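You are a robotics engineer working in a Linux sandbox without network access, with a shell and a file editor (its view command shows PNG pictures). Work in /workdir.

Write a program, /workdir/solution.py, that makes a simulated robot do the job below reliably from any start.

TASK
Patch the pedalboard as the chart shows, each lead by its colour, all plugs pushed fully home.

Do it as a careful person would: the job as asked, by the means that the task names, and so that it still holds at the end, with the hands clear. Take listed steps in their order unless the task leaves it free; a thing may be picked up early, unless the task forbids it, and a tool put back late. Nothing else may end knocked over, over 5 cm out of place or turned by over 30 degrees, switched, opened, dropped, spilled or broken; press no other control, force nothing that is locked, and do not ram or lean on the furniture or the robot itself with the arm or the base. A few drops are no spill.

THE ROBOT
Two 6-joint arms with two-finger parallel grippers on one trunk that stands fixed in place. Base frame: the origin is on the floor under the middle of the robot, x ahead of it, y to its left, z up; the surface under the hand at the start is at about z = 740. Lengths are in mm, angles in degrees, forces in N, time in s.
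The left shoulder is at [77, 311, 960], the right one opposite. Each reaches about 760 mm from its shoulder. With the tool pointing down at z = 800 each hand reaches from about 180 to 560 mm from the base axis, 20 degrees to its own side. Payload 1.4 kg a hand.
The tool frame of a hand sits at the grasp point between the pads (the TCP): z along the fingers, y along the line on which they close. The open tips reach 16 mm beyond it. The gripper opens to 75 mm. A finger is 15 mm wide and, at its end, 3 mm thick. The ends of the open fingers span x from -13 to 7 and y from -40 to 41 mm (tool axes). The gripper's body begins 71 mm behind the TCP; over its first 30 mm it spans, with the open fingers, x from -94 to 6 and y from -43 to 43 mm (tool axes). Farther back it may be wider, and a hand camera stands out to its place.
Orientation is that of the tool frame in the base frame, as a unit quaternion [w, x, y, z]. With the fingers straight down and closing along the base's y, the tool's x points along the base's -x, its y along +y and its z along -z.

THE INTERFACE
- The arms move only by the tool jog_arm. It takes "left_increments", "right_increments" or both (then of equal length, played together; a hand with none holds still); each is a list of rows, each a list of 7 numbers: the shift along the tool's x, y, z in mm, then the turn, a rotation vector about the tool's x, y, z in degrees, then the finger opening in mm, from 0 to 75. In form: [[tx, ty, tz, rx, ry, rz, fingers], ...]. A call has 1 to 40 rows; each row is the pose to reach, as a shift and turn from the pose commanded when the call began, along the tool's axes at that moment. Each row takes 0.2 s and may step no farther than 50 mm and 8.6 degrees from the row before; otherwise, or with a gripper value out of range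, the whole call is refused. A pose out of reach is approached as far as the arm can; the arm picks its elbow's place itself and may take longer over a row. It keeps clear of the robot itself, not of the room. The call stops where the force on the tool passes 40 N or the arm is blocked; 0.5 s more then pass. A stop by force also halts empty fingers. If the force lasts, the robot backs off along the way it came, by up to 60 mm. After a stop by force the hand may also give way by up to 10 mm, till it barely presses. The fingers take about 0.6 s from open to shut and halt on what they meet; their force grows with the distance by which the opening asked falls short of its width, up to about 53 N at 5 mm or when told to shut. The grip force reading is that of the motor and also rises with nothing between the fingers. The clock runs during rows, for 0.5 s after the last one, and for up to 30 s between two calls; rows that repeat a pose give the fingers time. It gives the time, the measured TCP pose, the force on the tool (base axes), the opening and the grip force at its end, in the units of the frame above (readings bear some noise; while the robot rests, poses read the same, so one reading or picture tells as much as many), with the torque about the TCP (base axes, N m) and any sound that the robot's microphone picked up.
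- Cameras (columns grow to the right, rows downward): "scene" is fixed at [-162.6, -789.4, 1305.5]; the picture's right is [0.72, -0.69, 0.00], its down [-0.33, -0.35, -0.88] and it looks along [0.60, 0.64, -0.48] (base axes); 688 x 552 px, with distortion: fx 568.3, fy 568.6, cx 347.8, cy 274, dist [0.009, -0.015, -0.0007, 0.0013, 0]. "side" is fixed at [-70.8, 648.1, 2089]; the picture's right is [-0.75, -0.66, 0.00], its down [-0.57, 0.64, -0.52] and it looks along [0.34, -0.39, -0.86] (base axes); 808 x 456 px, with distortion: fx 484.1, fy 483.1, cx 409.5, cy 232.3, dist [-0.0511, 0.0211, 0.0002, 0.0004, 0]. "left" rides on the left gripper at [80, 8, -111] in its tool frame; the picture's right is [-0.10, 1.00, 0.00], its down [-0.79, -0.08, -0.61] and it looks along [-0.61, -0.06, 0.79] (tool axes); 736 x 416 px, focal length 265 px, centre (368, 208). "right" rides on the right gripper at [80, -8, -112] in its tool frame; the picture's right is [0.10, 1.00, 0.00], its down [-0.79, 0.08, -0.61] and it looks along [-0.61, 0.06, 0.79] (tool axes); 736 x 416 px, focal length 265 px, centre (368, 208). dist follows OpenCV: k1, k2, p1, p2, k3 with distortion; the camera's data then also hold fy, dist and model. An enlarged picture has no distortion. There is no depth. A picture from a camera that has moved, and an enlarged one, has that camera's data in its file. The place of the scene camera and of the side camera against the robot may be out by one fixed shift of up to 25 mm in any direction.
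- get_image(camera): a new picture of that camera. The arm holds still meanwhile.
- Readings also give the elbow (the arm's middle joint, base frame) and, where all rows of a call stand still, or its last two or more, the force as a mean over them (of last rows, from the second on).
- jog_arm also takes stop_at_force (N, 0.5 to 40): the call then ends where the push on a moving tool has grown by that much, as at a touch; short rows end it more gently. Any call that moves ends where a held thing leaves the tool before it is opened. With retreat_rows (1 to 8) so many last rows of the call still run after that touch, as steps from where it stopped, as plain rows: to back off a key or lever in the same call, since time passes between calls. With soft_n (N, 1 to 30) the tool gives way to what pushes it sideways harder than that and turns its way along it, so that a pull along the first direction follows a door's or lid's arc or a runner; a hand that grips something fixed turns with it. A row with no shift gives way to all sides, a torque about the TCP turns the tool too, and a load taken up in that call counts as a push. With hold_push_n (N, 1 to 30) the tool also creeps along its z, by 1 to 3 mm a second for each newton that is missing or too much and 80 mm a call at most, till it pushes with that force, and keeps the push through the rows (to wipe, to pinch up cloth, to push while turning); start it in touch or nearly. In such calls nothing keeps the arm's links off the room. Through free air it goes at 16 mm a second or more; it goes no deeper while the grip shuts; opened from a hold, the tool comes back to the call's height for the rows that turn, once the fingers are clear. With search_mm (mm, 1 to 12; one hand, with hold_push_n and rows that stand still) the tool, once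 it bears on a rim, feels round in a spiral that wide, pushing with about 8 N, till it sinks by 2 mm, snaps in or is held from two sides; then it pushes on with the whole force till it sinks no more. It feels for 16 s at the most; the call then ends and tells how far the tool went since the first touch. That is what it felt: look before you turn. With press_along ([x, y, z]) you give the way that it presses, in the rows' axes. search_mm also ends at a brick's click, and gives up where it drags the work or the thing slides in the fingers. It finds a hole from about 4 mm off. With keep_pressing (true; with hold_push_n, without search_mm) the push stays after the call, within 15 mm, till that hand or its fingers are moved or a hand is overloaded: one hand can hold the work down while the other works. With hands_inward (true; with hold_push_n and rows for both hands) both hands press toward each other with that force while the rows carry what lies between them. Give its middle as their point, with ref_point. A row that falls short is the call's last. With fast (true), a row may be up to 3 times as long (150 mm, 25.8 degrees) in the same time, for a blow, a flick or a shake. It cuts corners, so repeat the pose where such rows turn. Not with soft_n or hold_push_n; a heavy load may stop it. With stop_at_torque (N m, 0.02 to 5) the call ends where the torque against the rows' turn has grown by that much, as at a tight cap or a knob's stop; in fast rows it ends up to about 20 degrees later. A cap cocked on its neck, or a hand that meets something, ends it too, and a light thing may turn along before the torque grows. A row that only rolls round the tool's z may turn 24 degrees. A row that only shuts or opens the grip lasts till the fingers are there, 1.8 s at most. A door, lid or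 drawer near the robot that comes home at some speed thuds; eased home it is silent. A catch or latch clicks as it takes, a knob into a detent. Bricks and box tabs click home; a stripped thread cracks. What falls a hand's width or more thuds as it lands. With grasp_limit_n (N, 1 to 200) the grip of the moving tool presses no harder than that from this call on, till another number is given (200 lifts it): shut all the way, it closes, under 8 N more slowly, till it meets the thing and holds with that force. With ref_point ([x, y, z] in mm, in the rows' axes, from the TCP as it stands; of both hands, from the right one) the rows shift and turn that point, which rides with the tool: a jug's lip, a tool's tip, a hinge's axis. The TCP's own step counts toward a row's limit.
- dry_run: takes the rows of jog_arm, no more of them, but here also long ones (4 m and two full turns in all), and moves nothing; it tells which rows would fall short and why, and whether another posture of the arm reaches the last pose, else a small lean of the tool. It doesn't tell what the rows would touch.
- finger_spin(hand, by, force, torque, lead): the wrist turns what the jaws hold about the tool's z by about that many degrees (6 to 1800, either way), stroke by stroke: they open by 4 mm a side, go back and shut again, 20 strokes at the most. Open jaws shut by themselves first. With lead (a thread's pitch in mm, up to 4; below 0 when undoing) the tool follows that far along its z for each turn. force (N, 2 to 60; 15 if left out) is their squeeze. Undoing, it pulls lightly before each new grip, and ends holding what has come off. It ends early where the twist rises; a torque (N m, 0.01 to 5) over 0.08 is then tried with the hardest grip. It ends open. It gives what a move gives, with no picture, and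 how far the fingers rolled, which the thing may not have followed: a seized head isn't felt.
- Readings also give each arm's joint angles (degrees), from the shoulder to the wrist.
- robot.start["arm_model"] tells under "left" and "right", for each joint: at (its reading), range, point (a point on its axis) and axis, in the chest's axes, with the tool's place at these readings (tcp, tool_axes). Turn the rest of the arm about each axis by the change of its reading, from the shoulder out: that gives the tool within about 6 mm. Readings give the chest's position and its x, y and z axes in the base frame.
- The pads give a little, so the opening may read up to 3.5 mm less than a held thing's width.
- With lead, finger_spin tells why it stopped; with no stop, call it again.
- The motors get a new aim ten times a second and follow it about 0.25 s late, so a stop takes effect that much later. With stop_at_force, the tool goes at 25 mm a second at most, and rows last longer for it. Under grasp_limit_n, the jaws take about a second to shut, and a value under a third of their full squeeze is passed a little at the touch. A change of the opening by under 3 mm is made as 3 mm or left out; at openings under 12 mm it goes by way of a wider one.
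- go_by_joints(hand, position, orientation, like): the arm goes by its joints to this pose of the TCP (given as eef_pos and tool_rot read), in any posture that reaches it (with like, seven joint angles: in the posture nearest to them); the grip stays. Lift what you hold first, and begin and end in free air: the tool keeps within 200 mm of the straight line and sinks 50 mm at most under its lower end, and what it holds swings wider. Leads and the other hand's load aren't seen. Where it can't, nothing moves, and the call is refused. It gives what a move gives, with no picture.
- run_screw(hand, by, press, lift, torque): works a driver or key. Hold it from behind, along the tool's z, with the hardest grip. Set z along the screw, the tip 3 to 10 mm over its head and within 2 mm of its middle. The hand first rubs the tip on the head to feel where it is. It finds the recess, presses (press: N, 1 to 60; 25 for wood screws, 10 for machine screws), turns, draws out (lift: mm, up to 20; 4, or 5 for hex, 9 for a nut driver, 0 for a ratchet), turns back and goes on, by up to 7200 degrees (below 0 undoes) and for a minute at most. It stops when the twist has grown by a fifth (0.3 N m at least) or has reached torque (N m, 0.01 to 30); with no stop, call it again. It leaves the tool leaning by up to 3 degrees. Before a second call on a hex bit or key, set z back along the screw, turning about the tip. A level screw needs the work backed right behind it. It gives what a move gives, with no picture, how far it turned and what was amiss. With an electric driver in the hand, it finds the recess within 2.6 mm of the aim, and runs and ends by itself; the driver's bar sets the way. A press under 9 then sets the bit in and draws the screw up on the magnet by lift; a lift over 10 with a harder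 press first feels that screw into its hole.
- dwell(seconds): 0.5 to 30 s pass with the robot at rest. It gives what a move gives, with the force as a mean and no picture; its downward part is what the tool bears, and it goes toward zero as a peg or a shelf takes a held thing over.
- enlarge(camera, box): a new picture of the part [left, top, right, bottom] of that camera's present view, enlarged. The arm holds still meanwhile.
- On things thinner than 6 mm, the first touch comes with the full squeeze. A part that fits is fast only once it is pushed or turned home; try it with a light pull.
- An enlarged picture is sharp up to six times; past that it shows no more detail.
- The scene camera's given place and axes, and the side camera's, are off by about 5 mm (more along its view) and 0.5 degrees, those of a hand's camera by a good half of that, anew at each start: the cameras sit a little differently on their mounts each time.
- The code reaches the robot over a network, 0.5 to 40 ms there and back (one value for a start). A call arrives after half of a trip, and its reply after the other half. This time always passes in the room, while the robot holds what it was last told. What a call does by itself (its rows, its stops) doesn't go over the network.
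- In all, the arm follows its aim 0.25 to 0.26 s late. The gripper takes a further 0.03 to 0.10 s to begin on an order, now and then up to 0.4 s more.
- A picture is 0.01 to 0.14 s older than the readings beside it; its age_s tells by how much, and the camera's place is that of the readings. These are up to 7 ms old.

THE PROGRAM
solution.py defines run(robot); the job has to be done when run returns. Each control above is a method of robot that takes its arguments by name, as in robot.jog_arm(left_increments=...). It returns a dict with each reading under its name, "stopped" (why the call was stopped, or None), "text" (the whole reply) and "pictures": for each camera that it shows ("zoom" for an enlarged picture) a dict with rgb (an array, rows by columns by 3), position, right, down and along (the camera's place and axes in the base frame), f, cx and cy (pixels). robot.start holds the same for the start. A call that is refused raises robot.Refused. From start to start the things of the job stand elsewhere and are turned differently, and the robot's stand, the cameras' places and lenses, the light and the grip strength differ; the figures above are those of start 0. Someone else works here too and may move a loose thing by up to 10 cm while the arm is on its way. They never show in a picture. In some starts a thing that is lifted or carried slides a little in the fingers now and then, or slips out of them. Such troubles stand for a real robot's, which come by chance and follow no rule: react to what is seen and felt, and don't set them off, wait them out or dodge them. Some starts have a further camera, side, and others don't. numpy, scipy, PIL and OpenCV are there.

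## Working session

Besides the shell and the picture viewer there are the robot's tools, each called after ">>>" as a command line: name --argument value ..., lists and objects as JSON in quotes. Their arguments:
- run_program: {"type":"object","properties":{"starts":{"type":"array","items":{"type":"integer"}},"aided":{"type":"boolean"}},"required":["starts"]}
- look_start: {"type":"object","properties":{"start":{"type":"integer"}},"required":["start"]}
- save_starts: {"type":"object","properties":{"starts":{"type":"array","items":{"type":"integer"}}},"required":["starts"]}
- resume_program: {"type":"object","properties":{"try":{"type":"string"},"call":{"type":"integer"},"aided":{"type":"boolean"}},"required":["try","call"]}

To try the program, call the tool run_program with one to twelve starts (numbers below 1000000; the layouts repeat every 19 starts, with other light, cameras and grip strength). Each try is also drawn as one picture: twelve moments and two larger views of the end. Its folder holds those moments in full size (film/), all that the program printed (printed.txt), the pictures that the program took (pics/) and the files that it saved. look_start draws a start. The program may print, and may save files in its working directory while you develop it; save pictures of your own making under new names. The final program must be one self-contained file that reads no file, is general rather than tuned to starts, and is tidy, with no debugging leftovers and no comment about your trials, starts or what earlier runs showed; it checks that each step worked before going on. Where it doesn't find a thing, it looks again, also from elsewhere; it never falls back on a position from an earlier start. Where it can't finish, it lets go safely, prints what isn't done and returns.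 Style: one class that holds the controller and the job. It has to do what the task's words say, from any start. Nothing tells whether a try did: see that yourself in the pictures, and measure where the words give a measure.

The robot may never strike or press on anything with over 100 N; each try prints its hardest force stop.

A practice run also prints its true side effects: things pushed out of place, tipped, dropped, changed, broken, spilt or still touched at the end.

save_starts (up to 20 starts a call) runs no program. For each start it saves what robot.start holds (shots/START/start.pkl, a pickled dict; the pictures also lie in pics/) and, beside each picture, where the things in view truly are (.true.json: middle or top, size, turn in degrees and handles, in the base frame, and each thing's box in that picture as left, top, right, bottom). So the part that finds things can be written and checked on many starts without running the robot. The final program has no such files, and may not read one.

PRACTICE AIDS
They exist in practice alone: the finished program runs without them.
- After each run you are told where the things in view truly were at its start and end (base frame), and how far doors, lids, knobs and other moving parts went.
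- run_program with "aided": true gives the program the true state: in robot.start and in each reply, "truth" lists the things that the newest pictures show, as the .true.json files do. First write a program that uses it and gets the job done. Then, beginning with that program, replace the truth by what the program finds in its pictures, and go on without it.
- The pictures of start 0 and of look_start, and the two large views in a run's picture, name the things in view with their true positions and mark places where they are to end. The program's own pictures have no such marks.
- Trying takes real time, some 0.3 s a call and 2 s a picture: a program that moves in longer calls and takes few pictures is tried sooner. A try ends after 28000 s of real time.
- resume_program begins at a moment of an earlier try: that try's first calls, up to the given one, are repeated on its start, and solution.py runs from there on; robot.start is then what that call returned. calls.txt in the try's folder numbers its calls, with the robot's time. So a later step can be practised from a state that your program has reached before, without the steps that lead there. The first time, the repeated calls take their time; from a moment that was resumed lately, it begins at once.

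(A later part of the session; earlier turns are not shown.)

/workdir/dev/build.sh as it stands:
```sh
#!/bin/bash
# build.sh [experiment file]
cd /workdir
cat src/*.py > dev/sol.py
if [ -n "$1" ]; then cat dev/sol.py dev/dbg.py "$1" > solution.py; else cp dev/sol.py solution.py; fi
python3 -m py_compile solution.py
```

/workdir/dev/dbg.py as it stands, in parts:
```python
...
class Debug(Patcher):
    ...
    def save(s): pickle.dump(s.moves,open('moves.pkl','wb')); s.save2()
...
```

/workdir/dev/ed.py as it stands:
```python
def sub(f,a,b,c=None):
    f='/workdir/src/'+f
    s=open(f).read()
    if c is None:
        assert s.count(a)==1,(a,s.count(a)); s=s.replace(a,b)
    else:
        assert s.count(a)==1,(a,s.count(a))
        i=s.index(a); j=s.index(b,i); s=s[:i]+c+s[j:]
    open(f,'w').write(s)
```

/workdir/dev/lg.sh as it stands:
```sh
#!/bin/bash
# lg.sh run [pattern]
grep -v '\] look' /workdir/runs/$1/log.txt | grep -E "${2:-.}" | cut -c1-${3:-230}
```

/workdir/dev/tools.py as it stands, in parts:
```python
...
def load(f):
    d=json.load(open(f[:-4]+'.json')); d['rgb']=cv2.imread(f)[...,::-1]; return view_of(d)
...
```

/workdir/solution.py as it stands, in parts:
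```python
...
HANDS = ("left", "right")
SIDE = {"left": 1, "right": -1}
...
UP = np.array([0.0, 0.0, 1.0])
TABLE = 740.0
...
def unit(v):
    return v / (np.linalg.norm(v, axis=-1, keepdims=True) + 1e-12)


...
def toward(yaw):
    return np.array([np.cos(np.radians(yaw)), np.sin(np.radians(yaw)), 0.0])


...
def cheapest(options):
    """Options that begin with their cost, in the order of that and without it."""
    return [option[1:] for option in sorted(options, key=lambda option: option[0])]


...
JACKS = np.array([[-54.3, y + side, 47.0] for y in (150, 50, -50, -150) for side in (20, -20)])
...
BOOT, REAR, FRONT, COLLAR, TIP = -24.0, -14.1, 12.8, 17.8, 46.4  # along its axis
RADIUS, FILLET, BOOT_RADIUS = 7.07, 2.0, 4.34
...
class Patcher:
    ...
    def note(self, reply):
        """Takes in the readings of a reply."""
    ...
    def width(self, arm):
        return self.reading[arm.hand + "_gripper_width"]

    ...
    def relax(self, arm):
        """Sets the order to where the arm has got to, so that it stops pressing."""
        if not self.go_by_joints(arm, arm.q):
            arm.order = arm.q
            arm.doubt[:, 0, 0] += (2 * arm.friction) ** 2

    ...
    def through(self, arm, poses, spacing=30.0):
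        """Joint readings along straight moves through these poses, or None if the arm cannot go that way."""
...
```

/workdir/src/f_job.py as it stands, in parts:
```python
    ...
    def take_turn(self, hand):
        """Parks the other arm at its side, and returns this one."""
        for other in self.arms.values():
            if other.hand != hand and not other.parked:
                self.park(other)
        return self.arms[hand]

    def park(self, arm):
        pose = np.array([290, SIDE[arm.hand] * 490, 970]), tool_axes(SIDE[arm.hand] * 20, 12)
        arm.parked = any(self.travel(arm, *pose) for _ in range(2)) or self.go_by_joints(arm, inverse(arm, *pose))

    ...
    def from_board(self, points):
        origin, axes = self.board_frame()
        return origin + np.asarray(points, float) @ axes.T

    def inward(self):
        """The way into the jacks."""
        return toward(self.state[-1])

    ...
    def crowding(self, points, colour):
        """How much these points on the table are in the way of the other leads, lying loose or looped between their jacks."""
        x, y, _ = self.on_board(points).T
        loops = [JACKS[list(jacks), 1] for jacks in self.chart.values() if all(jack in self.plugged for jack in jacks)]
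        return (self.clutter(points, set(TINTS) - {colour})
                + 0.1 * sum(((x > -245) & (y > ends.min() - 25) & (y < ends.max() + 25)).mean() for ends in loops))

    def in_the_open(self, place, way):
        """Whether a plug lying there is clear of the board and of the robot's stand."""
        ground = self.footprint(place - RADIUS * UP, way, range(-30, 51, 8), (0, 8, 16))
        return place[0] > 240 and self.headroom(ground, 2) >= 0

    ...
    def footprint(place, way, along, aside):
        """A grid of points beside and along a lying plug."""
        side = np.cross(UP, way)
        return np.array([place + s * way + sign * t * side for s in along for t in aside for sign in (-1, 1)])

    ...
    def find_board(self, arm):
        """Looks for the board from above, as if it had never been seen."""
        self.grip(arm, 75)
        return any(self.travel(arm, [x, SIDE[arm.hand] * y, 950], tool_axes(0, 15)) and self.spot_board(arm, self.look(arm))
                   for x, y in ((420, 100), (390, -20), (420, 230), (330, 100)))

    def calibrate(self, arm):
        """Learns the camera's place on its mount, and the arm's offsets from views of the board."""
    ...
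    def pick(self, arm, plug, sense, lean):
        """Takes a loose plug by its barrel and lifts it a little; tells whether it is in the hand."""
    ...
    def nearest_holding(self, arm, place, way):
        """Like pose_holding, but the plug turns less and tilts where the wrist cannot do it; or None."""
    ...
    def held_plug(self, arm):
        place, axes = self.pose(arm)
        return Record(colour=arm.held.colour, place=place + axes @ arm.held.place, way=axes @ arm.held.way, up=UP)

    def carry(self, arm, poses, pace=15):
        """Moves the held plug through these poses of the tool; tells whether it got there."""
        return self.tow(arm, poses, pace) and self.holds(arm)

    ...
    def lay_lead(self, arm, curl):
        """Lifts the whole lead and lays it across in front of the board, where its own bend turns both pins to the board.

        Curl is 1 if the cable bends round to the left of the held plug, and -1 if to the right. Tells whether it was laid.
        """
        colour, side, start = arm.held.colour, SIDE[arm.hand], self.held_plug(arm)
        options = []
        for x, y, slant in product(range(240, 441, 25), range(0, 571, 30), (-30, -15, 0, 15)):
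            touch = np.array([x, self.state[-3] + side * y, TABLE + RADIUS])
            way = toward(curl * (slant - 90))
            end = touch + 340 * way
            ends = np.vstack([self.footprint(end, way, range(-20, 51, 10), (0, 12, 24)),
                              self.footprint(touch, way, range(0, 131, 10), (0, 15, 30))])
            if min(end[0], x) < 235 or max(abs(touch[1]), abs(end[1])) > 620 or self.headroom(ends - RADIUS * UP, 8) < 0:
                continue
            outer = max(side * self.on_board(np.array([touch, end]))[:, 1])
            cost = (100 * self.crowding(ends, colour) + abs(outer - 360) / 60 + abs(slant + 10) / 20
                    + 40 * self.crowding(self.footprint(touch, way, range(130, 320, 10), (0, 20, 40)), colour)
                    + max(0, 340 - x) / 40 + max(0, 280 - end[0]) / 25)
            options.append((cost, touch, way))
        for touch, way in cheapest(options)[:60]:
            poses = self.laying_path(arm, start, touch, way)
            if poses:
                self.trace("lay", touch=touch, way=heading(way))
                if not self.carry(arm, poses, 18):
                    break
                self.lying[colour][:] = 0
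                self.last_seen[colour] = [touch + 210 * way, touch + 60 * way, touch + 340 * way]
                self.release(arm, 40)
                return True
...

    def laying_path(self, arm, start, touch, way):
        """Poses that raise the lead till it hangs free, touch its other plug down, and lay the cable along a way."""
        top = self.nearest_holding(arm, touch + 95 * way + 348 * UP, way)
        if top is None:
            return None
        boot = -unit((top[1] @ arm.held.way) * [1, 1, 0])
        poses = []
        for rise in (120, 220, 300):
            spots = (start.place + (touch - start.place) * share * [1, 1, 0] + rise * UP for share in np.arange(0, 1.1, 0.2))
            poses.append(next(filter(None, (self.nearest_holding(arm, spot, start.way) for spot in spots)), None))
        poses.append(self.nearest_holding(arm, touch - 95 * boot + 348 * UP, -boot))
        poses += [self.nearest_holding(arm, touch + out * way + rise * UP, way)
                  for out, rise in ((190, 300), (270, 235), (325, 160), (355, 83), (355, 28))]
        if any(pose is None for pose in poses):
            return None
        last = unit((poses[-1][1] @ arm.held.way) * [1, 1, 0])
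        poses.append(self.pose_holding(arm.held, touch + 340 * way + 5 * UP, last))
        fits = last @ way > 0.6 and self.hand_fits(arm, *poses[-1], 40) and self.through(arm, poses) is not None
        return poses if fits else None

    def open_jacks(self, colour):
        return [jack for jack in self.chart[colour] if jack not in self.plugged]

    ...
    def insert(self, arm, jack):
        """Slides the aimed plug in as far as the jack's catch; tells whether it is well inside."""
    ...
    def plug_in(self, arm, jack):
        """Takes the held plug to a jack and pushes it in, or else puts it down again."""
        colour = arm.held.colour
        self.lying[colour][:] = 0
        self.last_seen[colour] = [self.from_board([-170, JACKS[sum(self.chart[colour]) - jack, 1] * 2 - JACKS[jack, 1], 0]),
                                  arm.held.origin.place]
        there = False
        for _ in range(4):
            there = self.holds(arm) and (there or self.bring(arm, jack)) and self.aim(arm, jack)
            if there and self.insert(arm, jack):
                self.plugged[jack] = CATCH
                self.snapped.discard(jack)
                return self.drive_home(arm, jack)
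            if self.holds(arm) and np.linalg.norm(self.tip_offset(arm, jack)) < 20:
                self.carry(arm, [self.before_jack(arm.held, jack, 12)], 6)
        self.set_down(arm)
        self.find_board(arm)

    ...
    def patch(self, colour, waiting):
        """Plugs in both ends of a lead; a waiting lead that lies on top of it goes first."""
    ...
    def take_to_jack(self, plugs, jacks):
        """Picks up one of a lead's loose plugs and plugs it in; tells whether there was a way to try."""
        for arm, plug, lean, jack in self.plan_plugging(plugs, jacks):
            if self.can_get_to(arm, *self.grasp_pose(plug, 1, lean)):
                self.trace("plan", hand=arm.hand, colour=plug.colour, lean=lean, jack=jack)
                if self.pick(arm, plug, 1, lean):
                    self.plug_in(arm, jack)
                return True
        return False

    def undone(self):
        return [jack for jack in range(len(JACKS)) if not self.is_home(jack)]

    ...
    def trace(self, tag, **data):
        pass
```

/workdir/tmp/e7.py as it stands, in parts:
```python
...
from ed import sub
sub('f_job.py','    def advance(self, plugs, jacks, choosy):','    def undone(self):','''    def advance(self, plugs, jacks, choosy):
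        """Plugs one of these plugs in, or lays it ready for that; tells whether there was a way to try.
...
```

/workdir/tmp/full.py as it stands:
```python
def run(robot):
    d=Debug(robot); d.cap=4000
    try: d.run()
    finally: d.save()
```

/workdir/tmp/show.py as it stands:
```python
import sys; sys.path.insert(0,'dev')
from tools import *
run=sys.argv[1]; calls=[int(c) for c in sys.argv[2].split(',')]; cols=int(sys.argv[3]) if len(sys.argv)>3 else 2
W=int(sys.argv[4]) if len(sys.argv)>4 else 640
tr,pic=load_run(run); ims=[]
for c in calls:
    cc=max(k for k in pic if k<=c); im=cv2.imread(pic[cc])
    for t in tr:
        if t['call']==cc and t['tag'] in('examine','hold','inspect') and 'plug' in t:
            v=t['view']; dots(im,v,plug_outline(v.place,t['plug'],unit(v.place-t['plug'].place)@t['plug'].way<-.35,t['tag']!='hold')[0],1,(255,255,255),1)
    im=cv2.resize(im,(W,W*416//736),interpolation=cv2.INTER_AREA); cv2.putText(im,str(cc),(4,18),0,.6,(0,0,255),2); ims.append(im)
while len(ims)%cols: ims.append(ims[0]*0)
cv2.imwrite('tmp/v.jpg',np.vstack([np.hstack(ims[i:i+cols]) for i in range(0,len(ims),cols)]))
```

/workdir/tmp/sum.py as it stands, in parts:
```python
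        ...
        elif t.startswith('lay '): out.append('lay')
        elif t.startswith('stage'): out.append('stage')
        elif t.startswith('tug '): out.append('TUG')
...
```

View /workdir/tmp/v.jpg

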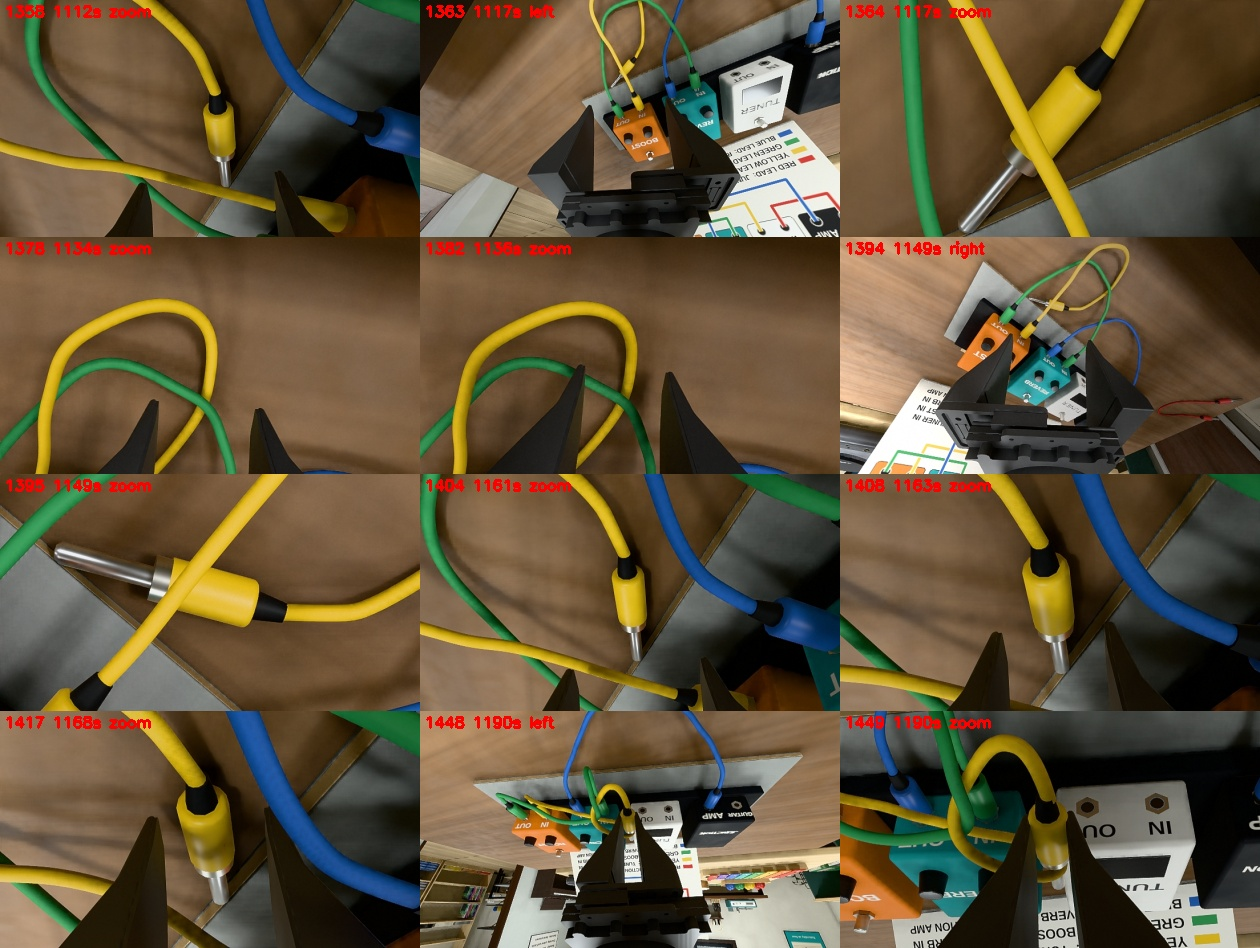

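```bash
cd /workdir; python3 tmp/sheet.py 045_start63 965 1012 9 all | cut -c1-700; cat runs/045_start63/pics/$(ls runs/045_start63/pics | grep json | sort -n | awk -F_ '$1>=1185' | head -1) | head -30 | tr -d '\n ' ; ls runs/045_start63/pics | sort -n | tail -3
```

```text
318 318
9 [(1191, 969), (1192, 969), (1193, 969), (1199, 974), (1205, 978), (1209, 979), (1210, 980), (1253, 1011), (1254, 1011)]
{"position":[235.7,-300.4,1011.3],"right":[-0.1152,0.9932,-0.0162],"down":[0.7602,0.0986,0.6422],"along":[0.6394,0.0617,-0.7664],"f":265.1,"cx":368.0,"cy":208.0,"age_s":0.028}2907_zoom.png
2908_zoom.json
2908_zoom.png
```

View /workdir/tmp/v.jpg

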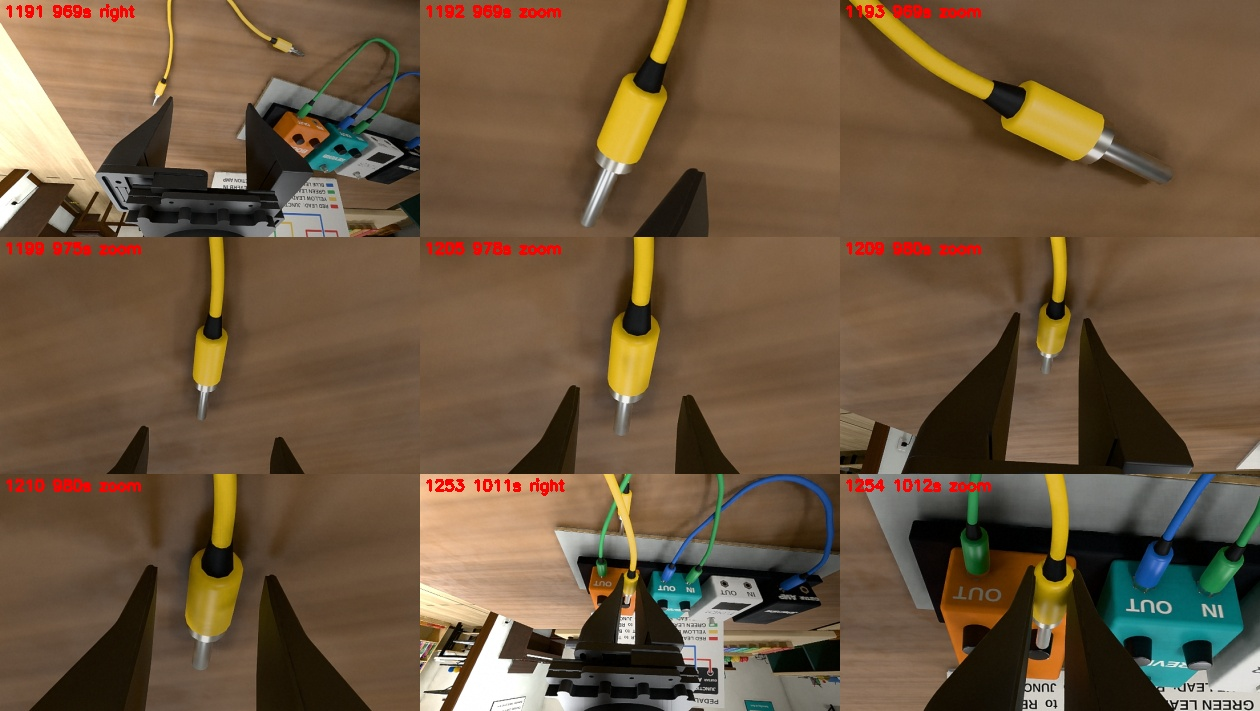

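>>> save_starts --starts '[63]'

```text
shots/63: start.pkl, pics/000_scene.true.json, pics/000_right.true.json, pics/000_left.true.json, pics/000_side.true.json
```

```bash
cd /workdir; cp solution.py keep/v2.py; rm -rf keep/src_v2; cp -r src keep/src_v2; python3 - <<'E'
import sys; sys.path.insert(0,'dev')
from ed import sub
sub('f_job.py','    def laying_path(self, arm, start, touch, way):','''        poses += [self.nearest_holding(arm, touch + out''','''    def hoisting_path(self, arm, touch, way):
        """Poses, or None for those out of reach, that raise the lead till its other plug hangs over a spot, 95 mm behind this one."""
        start, poses = self.held_plug(arm), []
        for rise in (120, 220, 300):
            spots = (start.place + (touch - start.place) * share * [1, 1, 0] + rise * UP for share in np.arange(0, 1.1, 0.2))
            poses.append(next(filter(None, (self.nearest_holding(arm, spot, start.way) for spot in spots)), None))
        return poses + [self.nearest_holding(arm, touch + 95 * way + 348 * UP, way)]

    def laying_path(self, arm, touch, way):
        """Poses that hoist the lead, touch its other plug down, and lay the cable along a way."""
        top = self.nearest_holding(arm, touch + 95 * way + 348 * UP, way)
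        if top is None:
            return None
        poses = self.hoisting_path(arm, touch, unit((top[1] @ arm.held.way) * [1, 1, 0]))
''')
sub('f_job.py','''        colour, side, start = arm.held.colour, SIDE[arm.hand], self.held_plug(arm)
        options = []
''','''        colour, side, options = arm.held.colour, SIDE[arm.hand], []
''')
sub('f_job.py','self.laying_path(arm, start, touch, way)','self.laying_path(arm, touch, way)')
sub('f_job.py','''    def open_jacks(self, colour):''','''    def trail_lead(self, arm, jack, other):
        """Keeps a lead's other plug from being pushed under a patched lead when the held one is taken to its jack.

        The lead is hoisted, and lowered toward the jack so that the other plug lands in the open and trails behind.
        """
        colour, goal, options = arm.held.colour, self.from_board(JACKS[jack] + [-25 - TIP, 0, 55]), []
        if np.linalg.norm((other.place - goal)[:2]) > 220 or not self.crowding(np.linspace(other.place, goal, 8), colour):
            return
        for side, yaw in product((-1, 1), range(65, 126, 15)):
            out = toward(self.state[-1] + side * yaw)
            touch = np.r_[goal[:2], TABLE + RADIUS] + 300 * out
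            if self.in_the_open(touch - 60 * out, out) and touch[0] > 250:
                cost = 100 * self.crowding(self.footprint(touch, out, range(-110, 11, 10), (0, 15, 30)), colour) + abs(yaw - 95) / 15
                options.append((cost + 2 * (side * (JACKS[sum(self.chart[colour]) - jack, 1] - JACKS[jack, 1]) < 0), touch))
        for touch, in cheapest(options):
            poses, top = self.hoisting_path(arm, touch, self.inward()), touch + 95 * self.inward()
            poses += [self.nearest_holding(arm, np.r_[(top + share * (goal - top))[:2], TABLE + height], self.inward())
                      for share, height in ((0.35, 305), (0.65, 240), (0.88, 165), (1, 102))]
            if all(poses) and self.through(arm, poses):
                self.trace("trail", touch=touch, goal=goal)
                self.carry(arm, poses, 18)
                self.last_seen[colour] = [touch + 0.2 * (goal - touch)]
                return

    def open_jacks(self, colour):''')
sub('f_job.py','''                if self.pick(arm, plug, 1, lean):
                    self.plug_in(arm, jack)
''','''                if self.pick(arm, plug, 1, lean):
                    self.note_trailing(plug, jack)
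                    for other in plugs:
                        if other is not plug:
                            self.trail_lead(arm, jack, other)
                    self.plug_in(arm, jack)
''')
sub('f_job.py','''        colour = arm.held.colour
        self.lying[colour][:] = 0
        self.last_seen[colour] = [self.from_board([-170, JACKS[sum(self.chart[colour]) - jack, 1] * 2 - JACKS[jack, 1], 0]),
                                  arm.held.origin.place]
        there = False
''','''        there = False
''')
sub('f_job.py','''                    self.note_trailing(plug, jack)
''','''                    beyond = 2 * JACKS[sum(self.chart[plug.colour]) - jack, 1] - JACKS[jack, 1]
                    self.lying[plug.colour][:] = 0
                    self.last_seen[plug.colour] = [self.from_board([-170, beyond, 0]), plug.place]
''')
E
cat >> dev/dbg.py <<'E'
    @classmethod
    def adopt(cls,robot,start,plugged):
        class R:
            Refused=robot.Refused
            def __getattr__(p,n): return getattr(robot,n)
        r=R(); r.start=pickle.load(open(f'/workdir/shots/{start}/start.pkl','rb'))
        s=cls(r); s.note(s.robot.dwell(seconds=.5))
        for a in s.arms.values(): s.relax(a); a.opening=float(np.clip(s.width(a),0,75))
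        s.chart={'red':(0,2),'yellow':(3,6),'green':(4,7),'blue':(1,5)}
        any(s.find_board(s.take_turn(h)) for h in HANDS)
        s.plugged={j:-.4 for j in plugged}; s.snapped=set(plugged)
        for h in HANDS: s.calibrate(s.take_turn(h))
        return s
E
sed -i "s/elif t.startswith('stage')/elif t.startswith('trail'): out.append('TRAIL')\n        elif t.startswith('stage')/" tmp/sum.py
cat > tmp/r1.py <<'E'
def run(robot):
    d=Debug.adopt(robot,63,(1,5,4,7)); d.cap=1200
    try:
        d.last_seen['yellow']=[np.array([330,-300,747.])]; d.setbacks['yellow']=1
        d.patch('yellow',[])
        for arm in d.arms.values(): d.park(arm)
    except RuntimeError: pass
    finally: d.save()
E
dev/build.sh tmp/r1.py
```

```text
(no output)
```

>>> resume_program --try "045_start63" --call 1193 --aided true

```text
start 63: the program ran to its end; ended at 1345 s after 465 calls; force stops 0; side effects: none; picture: runs/047_start63/film.png
truly, at the start (base frame, mm): red pedal lead middle [538.0, 536.0, 744.0]; red patch plug middle [429.0, 556.0, 747.0], turned -89.0 degrees; red patch plug middle [428.0, 513.0, 747.0], turned -89.0 degrees; yellow pedal lead middle [543.0, -519.0, 743.0]; yellow patch plug middle [452.0, -453.0, 747.0], turned -116.0 degrees; yellow patch plug middle [435.0, -491.0, 747.0], turned -115.0 degrees; green pedal lead middle [577.0, -556.0, 745.0]; green patch plug middle [469.0, -537.0, 747.0], turned -91.0 degrees; green patch plug middle [467.0, -580.0, 747.0], turned -87.0 degrees; blue pedal lead middle [409.0, 492.0, 743.0]; blue patch plug middle [303.0, 458.0, 747.0], turned -62.0 degrees; blue patch plug middle [323.0, 421.0, 747.0], turned -62.0 degrees; pedalboard middle [479.0, 48.0, 789.0], turned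 -102.0 degrees; patching work board middle [464.0, 51.0, 751.0], turned -102.0 degrees
truly, at the end (base frame, mm): red pedal lead middle [418.0, 455.0, 743.0]; red patch plug middle [400.0, 572.0, 747.0], turned -160.0 degrees; red patch plug middle [324.0, 522.0, 747.0], turned -139.0 degrees; yellow pedal lead middle [340.0, 28.0, 777.0]; yellow patch plug middle [404.0, -68.0, 787.0], turned 78.0 degrees; yellow patch plug middle [435.0, 88.0, 787.0], turned 77.0 degrees; green pedal lead middle [311.0, -17.0, 764.0]; green patch plug middle [396.0, -108.0, 787.0], turned 78.0 degrees; green patch plug middle [423.0, 29.0, 787.0], turned 79.0 degrees; blue pedal lead middle [345.0, 105.0, 763.0]; blue patch plug middle [415.0, -9.0, 787.0], turned 78.0 degrees; blue patch plug middle [454.0, 186.0, 787.0], turned 79.0 degrees
```

```bash
cd /workdir; python3 tmp/sum.py '046_*'; dev/lg.sh 046_start63 'located|trail|plan|stage|lay'
```

```text
grep: /workdir/runs/046_start63/log.txt: No such file or directory
```

```bash
cd /workdir; python3 tmp/sum.py '047_*'; dev/lg.sh 047_start63 'located|trail|plan|stage|lay|guess'; ls runs | tail -4
```

```text
== 047_start63 guess 
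   49:L-y n2 plan(r,24,j6) pick+w13 TRAIL aaaa eee Dr 27! j6=0 
   243:L-y n1 plan(l,24,j3) pick+w13 aaaa eee aaa eee Dl 25 440:STOP 27 444:STOP 29! j3=0
[11] guess guess=[480  50 -10] score=0.54
[55] located colour=yellow plugs=[(array([ 375., -389.,  748.]), -25), (array([ 277., -184.,  747.]), 74)] over=set()
[56] plan hand=right colour=yellow lean=24 jack=6
[87] trail touch=[ 324.94 -358.99  747.07] goal=[336.36 -59.2  842.55]
[252] located colour=yellow plugs=[(array([ 304., -147.,  747.]), -81)] over=set()
[256] plan hand=left colour=yellow lean=24 jack=3
045_start64
045_start65
045_start66
047_start63
```

```bash
cd /workdir; dev/lg.sh 047_start63 '.' 60 | awk -F'[][]' '$2>85 && $2<130' | head -12; python3 tmp/show.py 047_start63 52,125,140,250,262,275,330,460 2 640
```

```text
[87] trail touch=[ 324.94 -358.99  747.07] goal=[336.36 -59.
pictures 56 57
```

View /workdir/tmp/v.jpg

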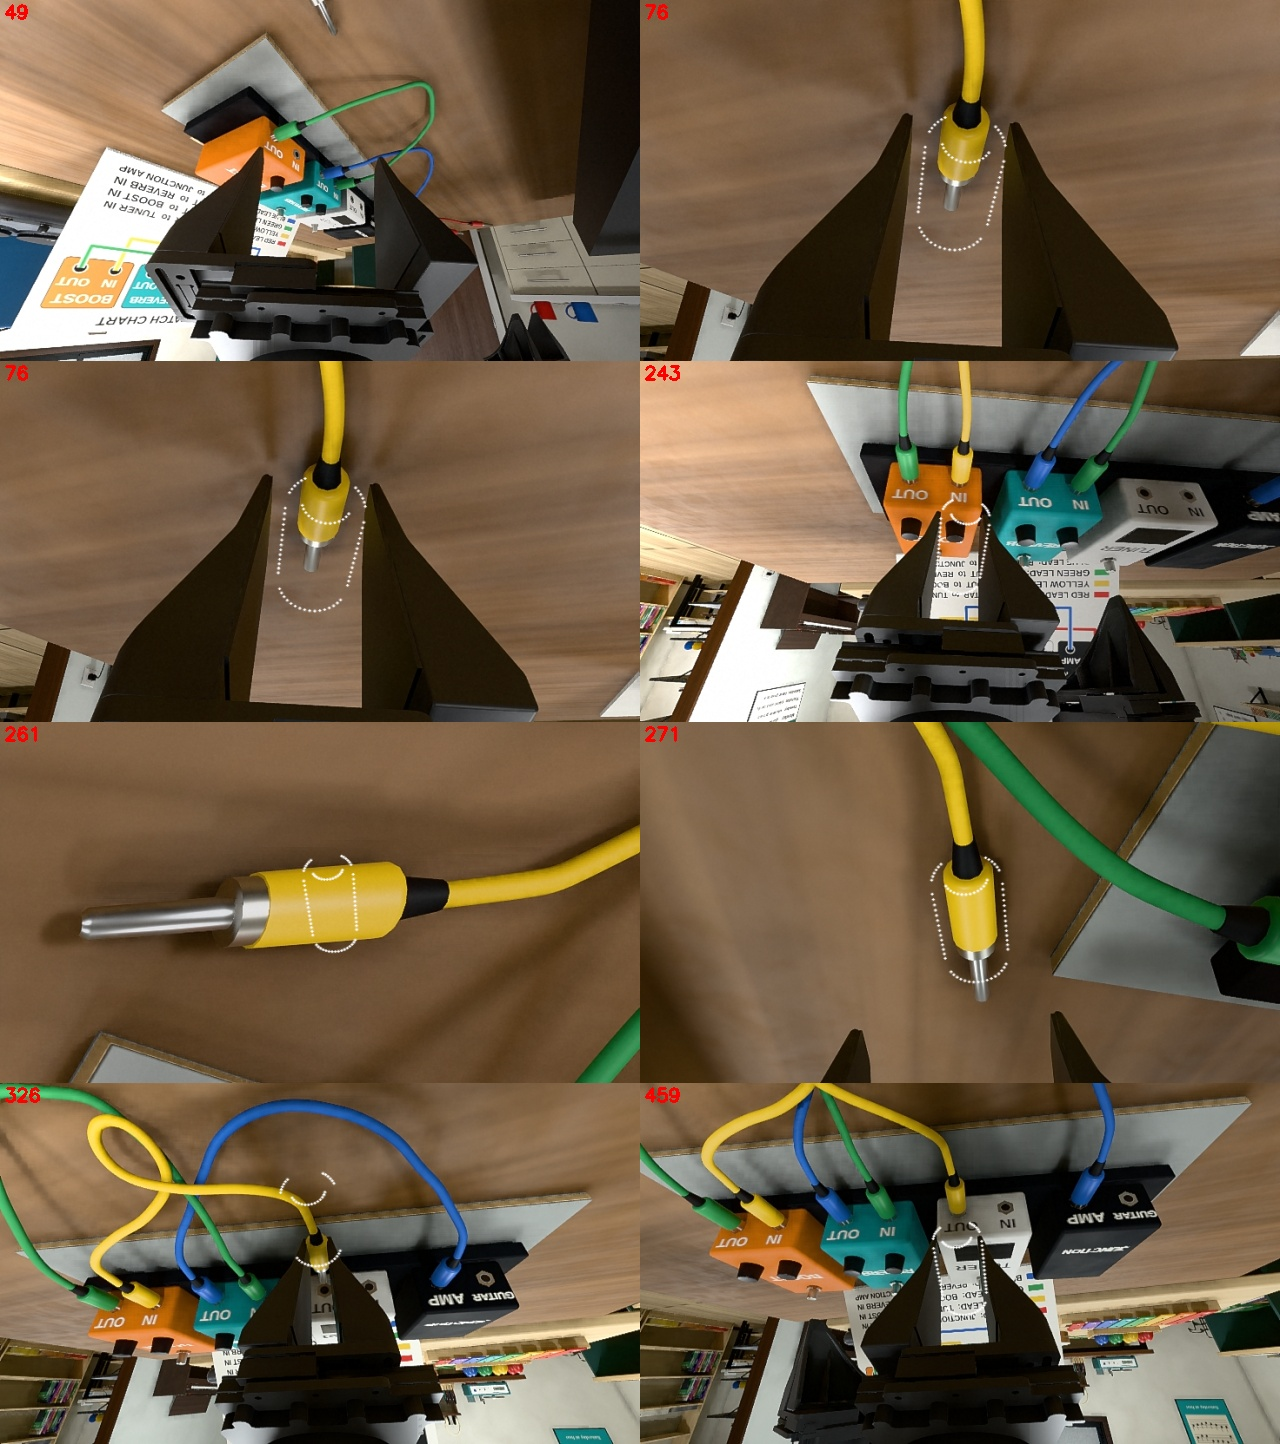

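```bash
cd /workdir; dev/build.sh tmp/full.py
```

```text
(no output)
```

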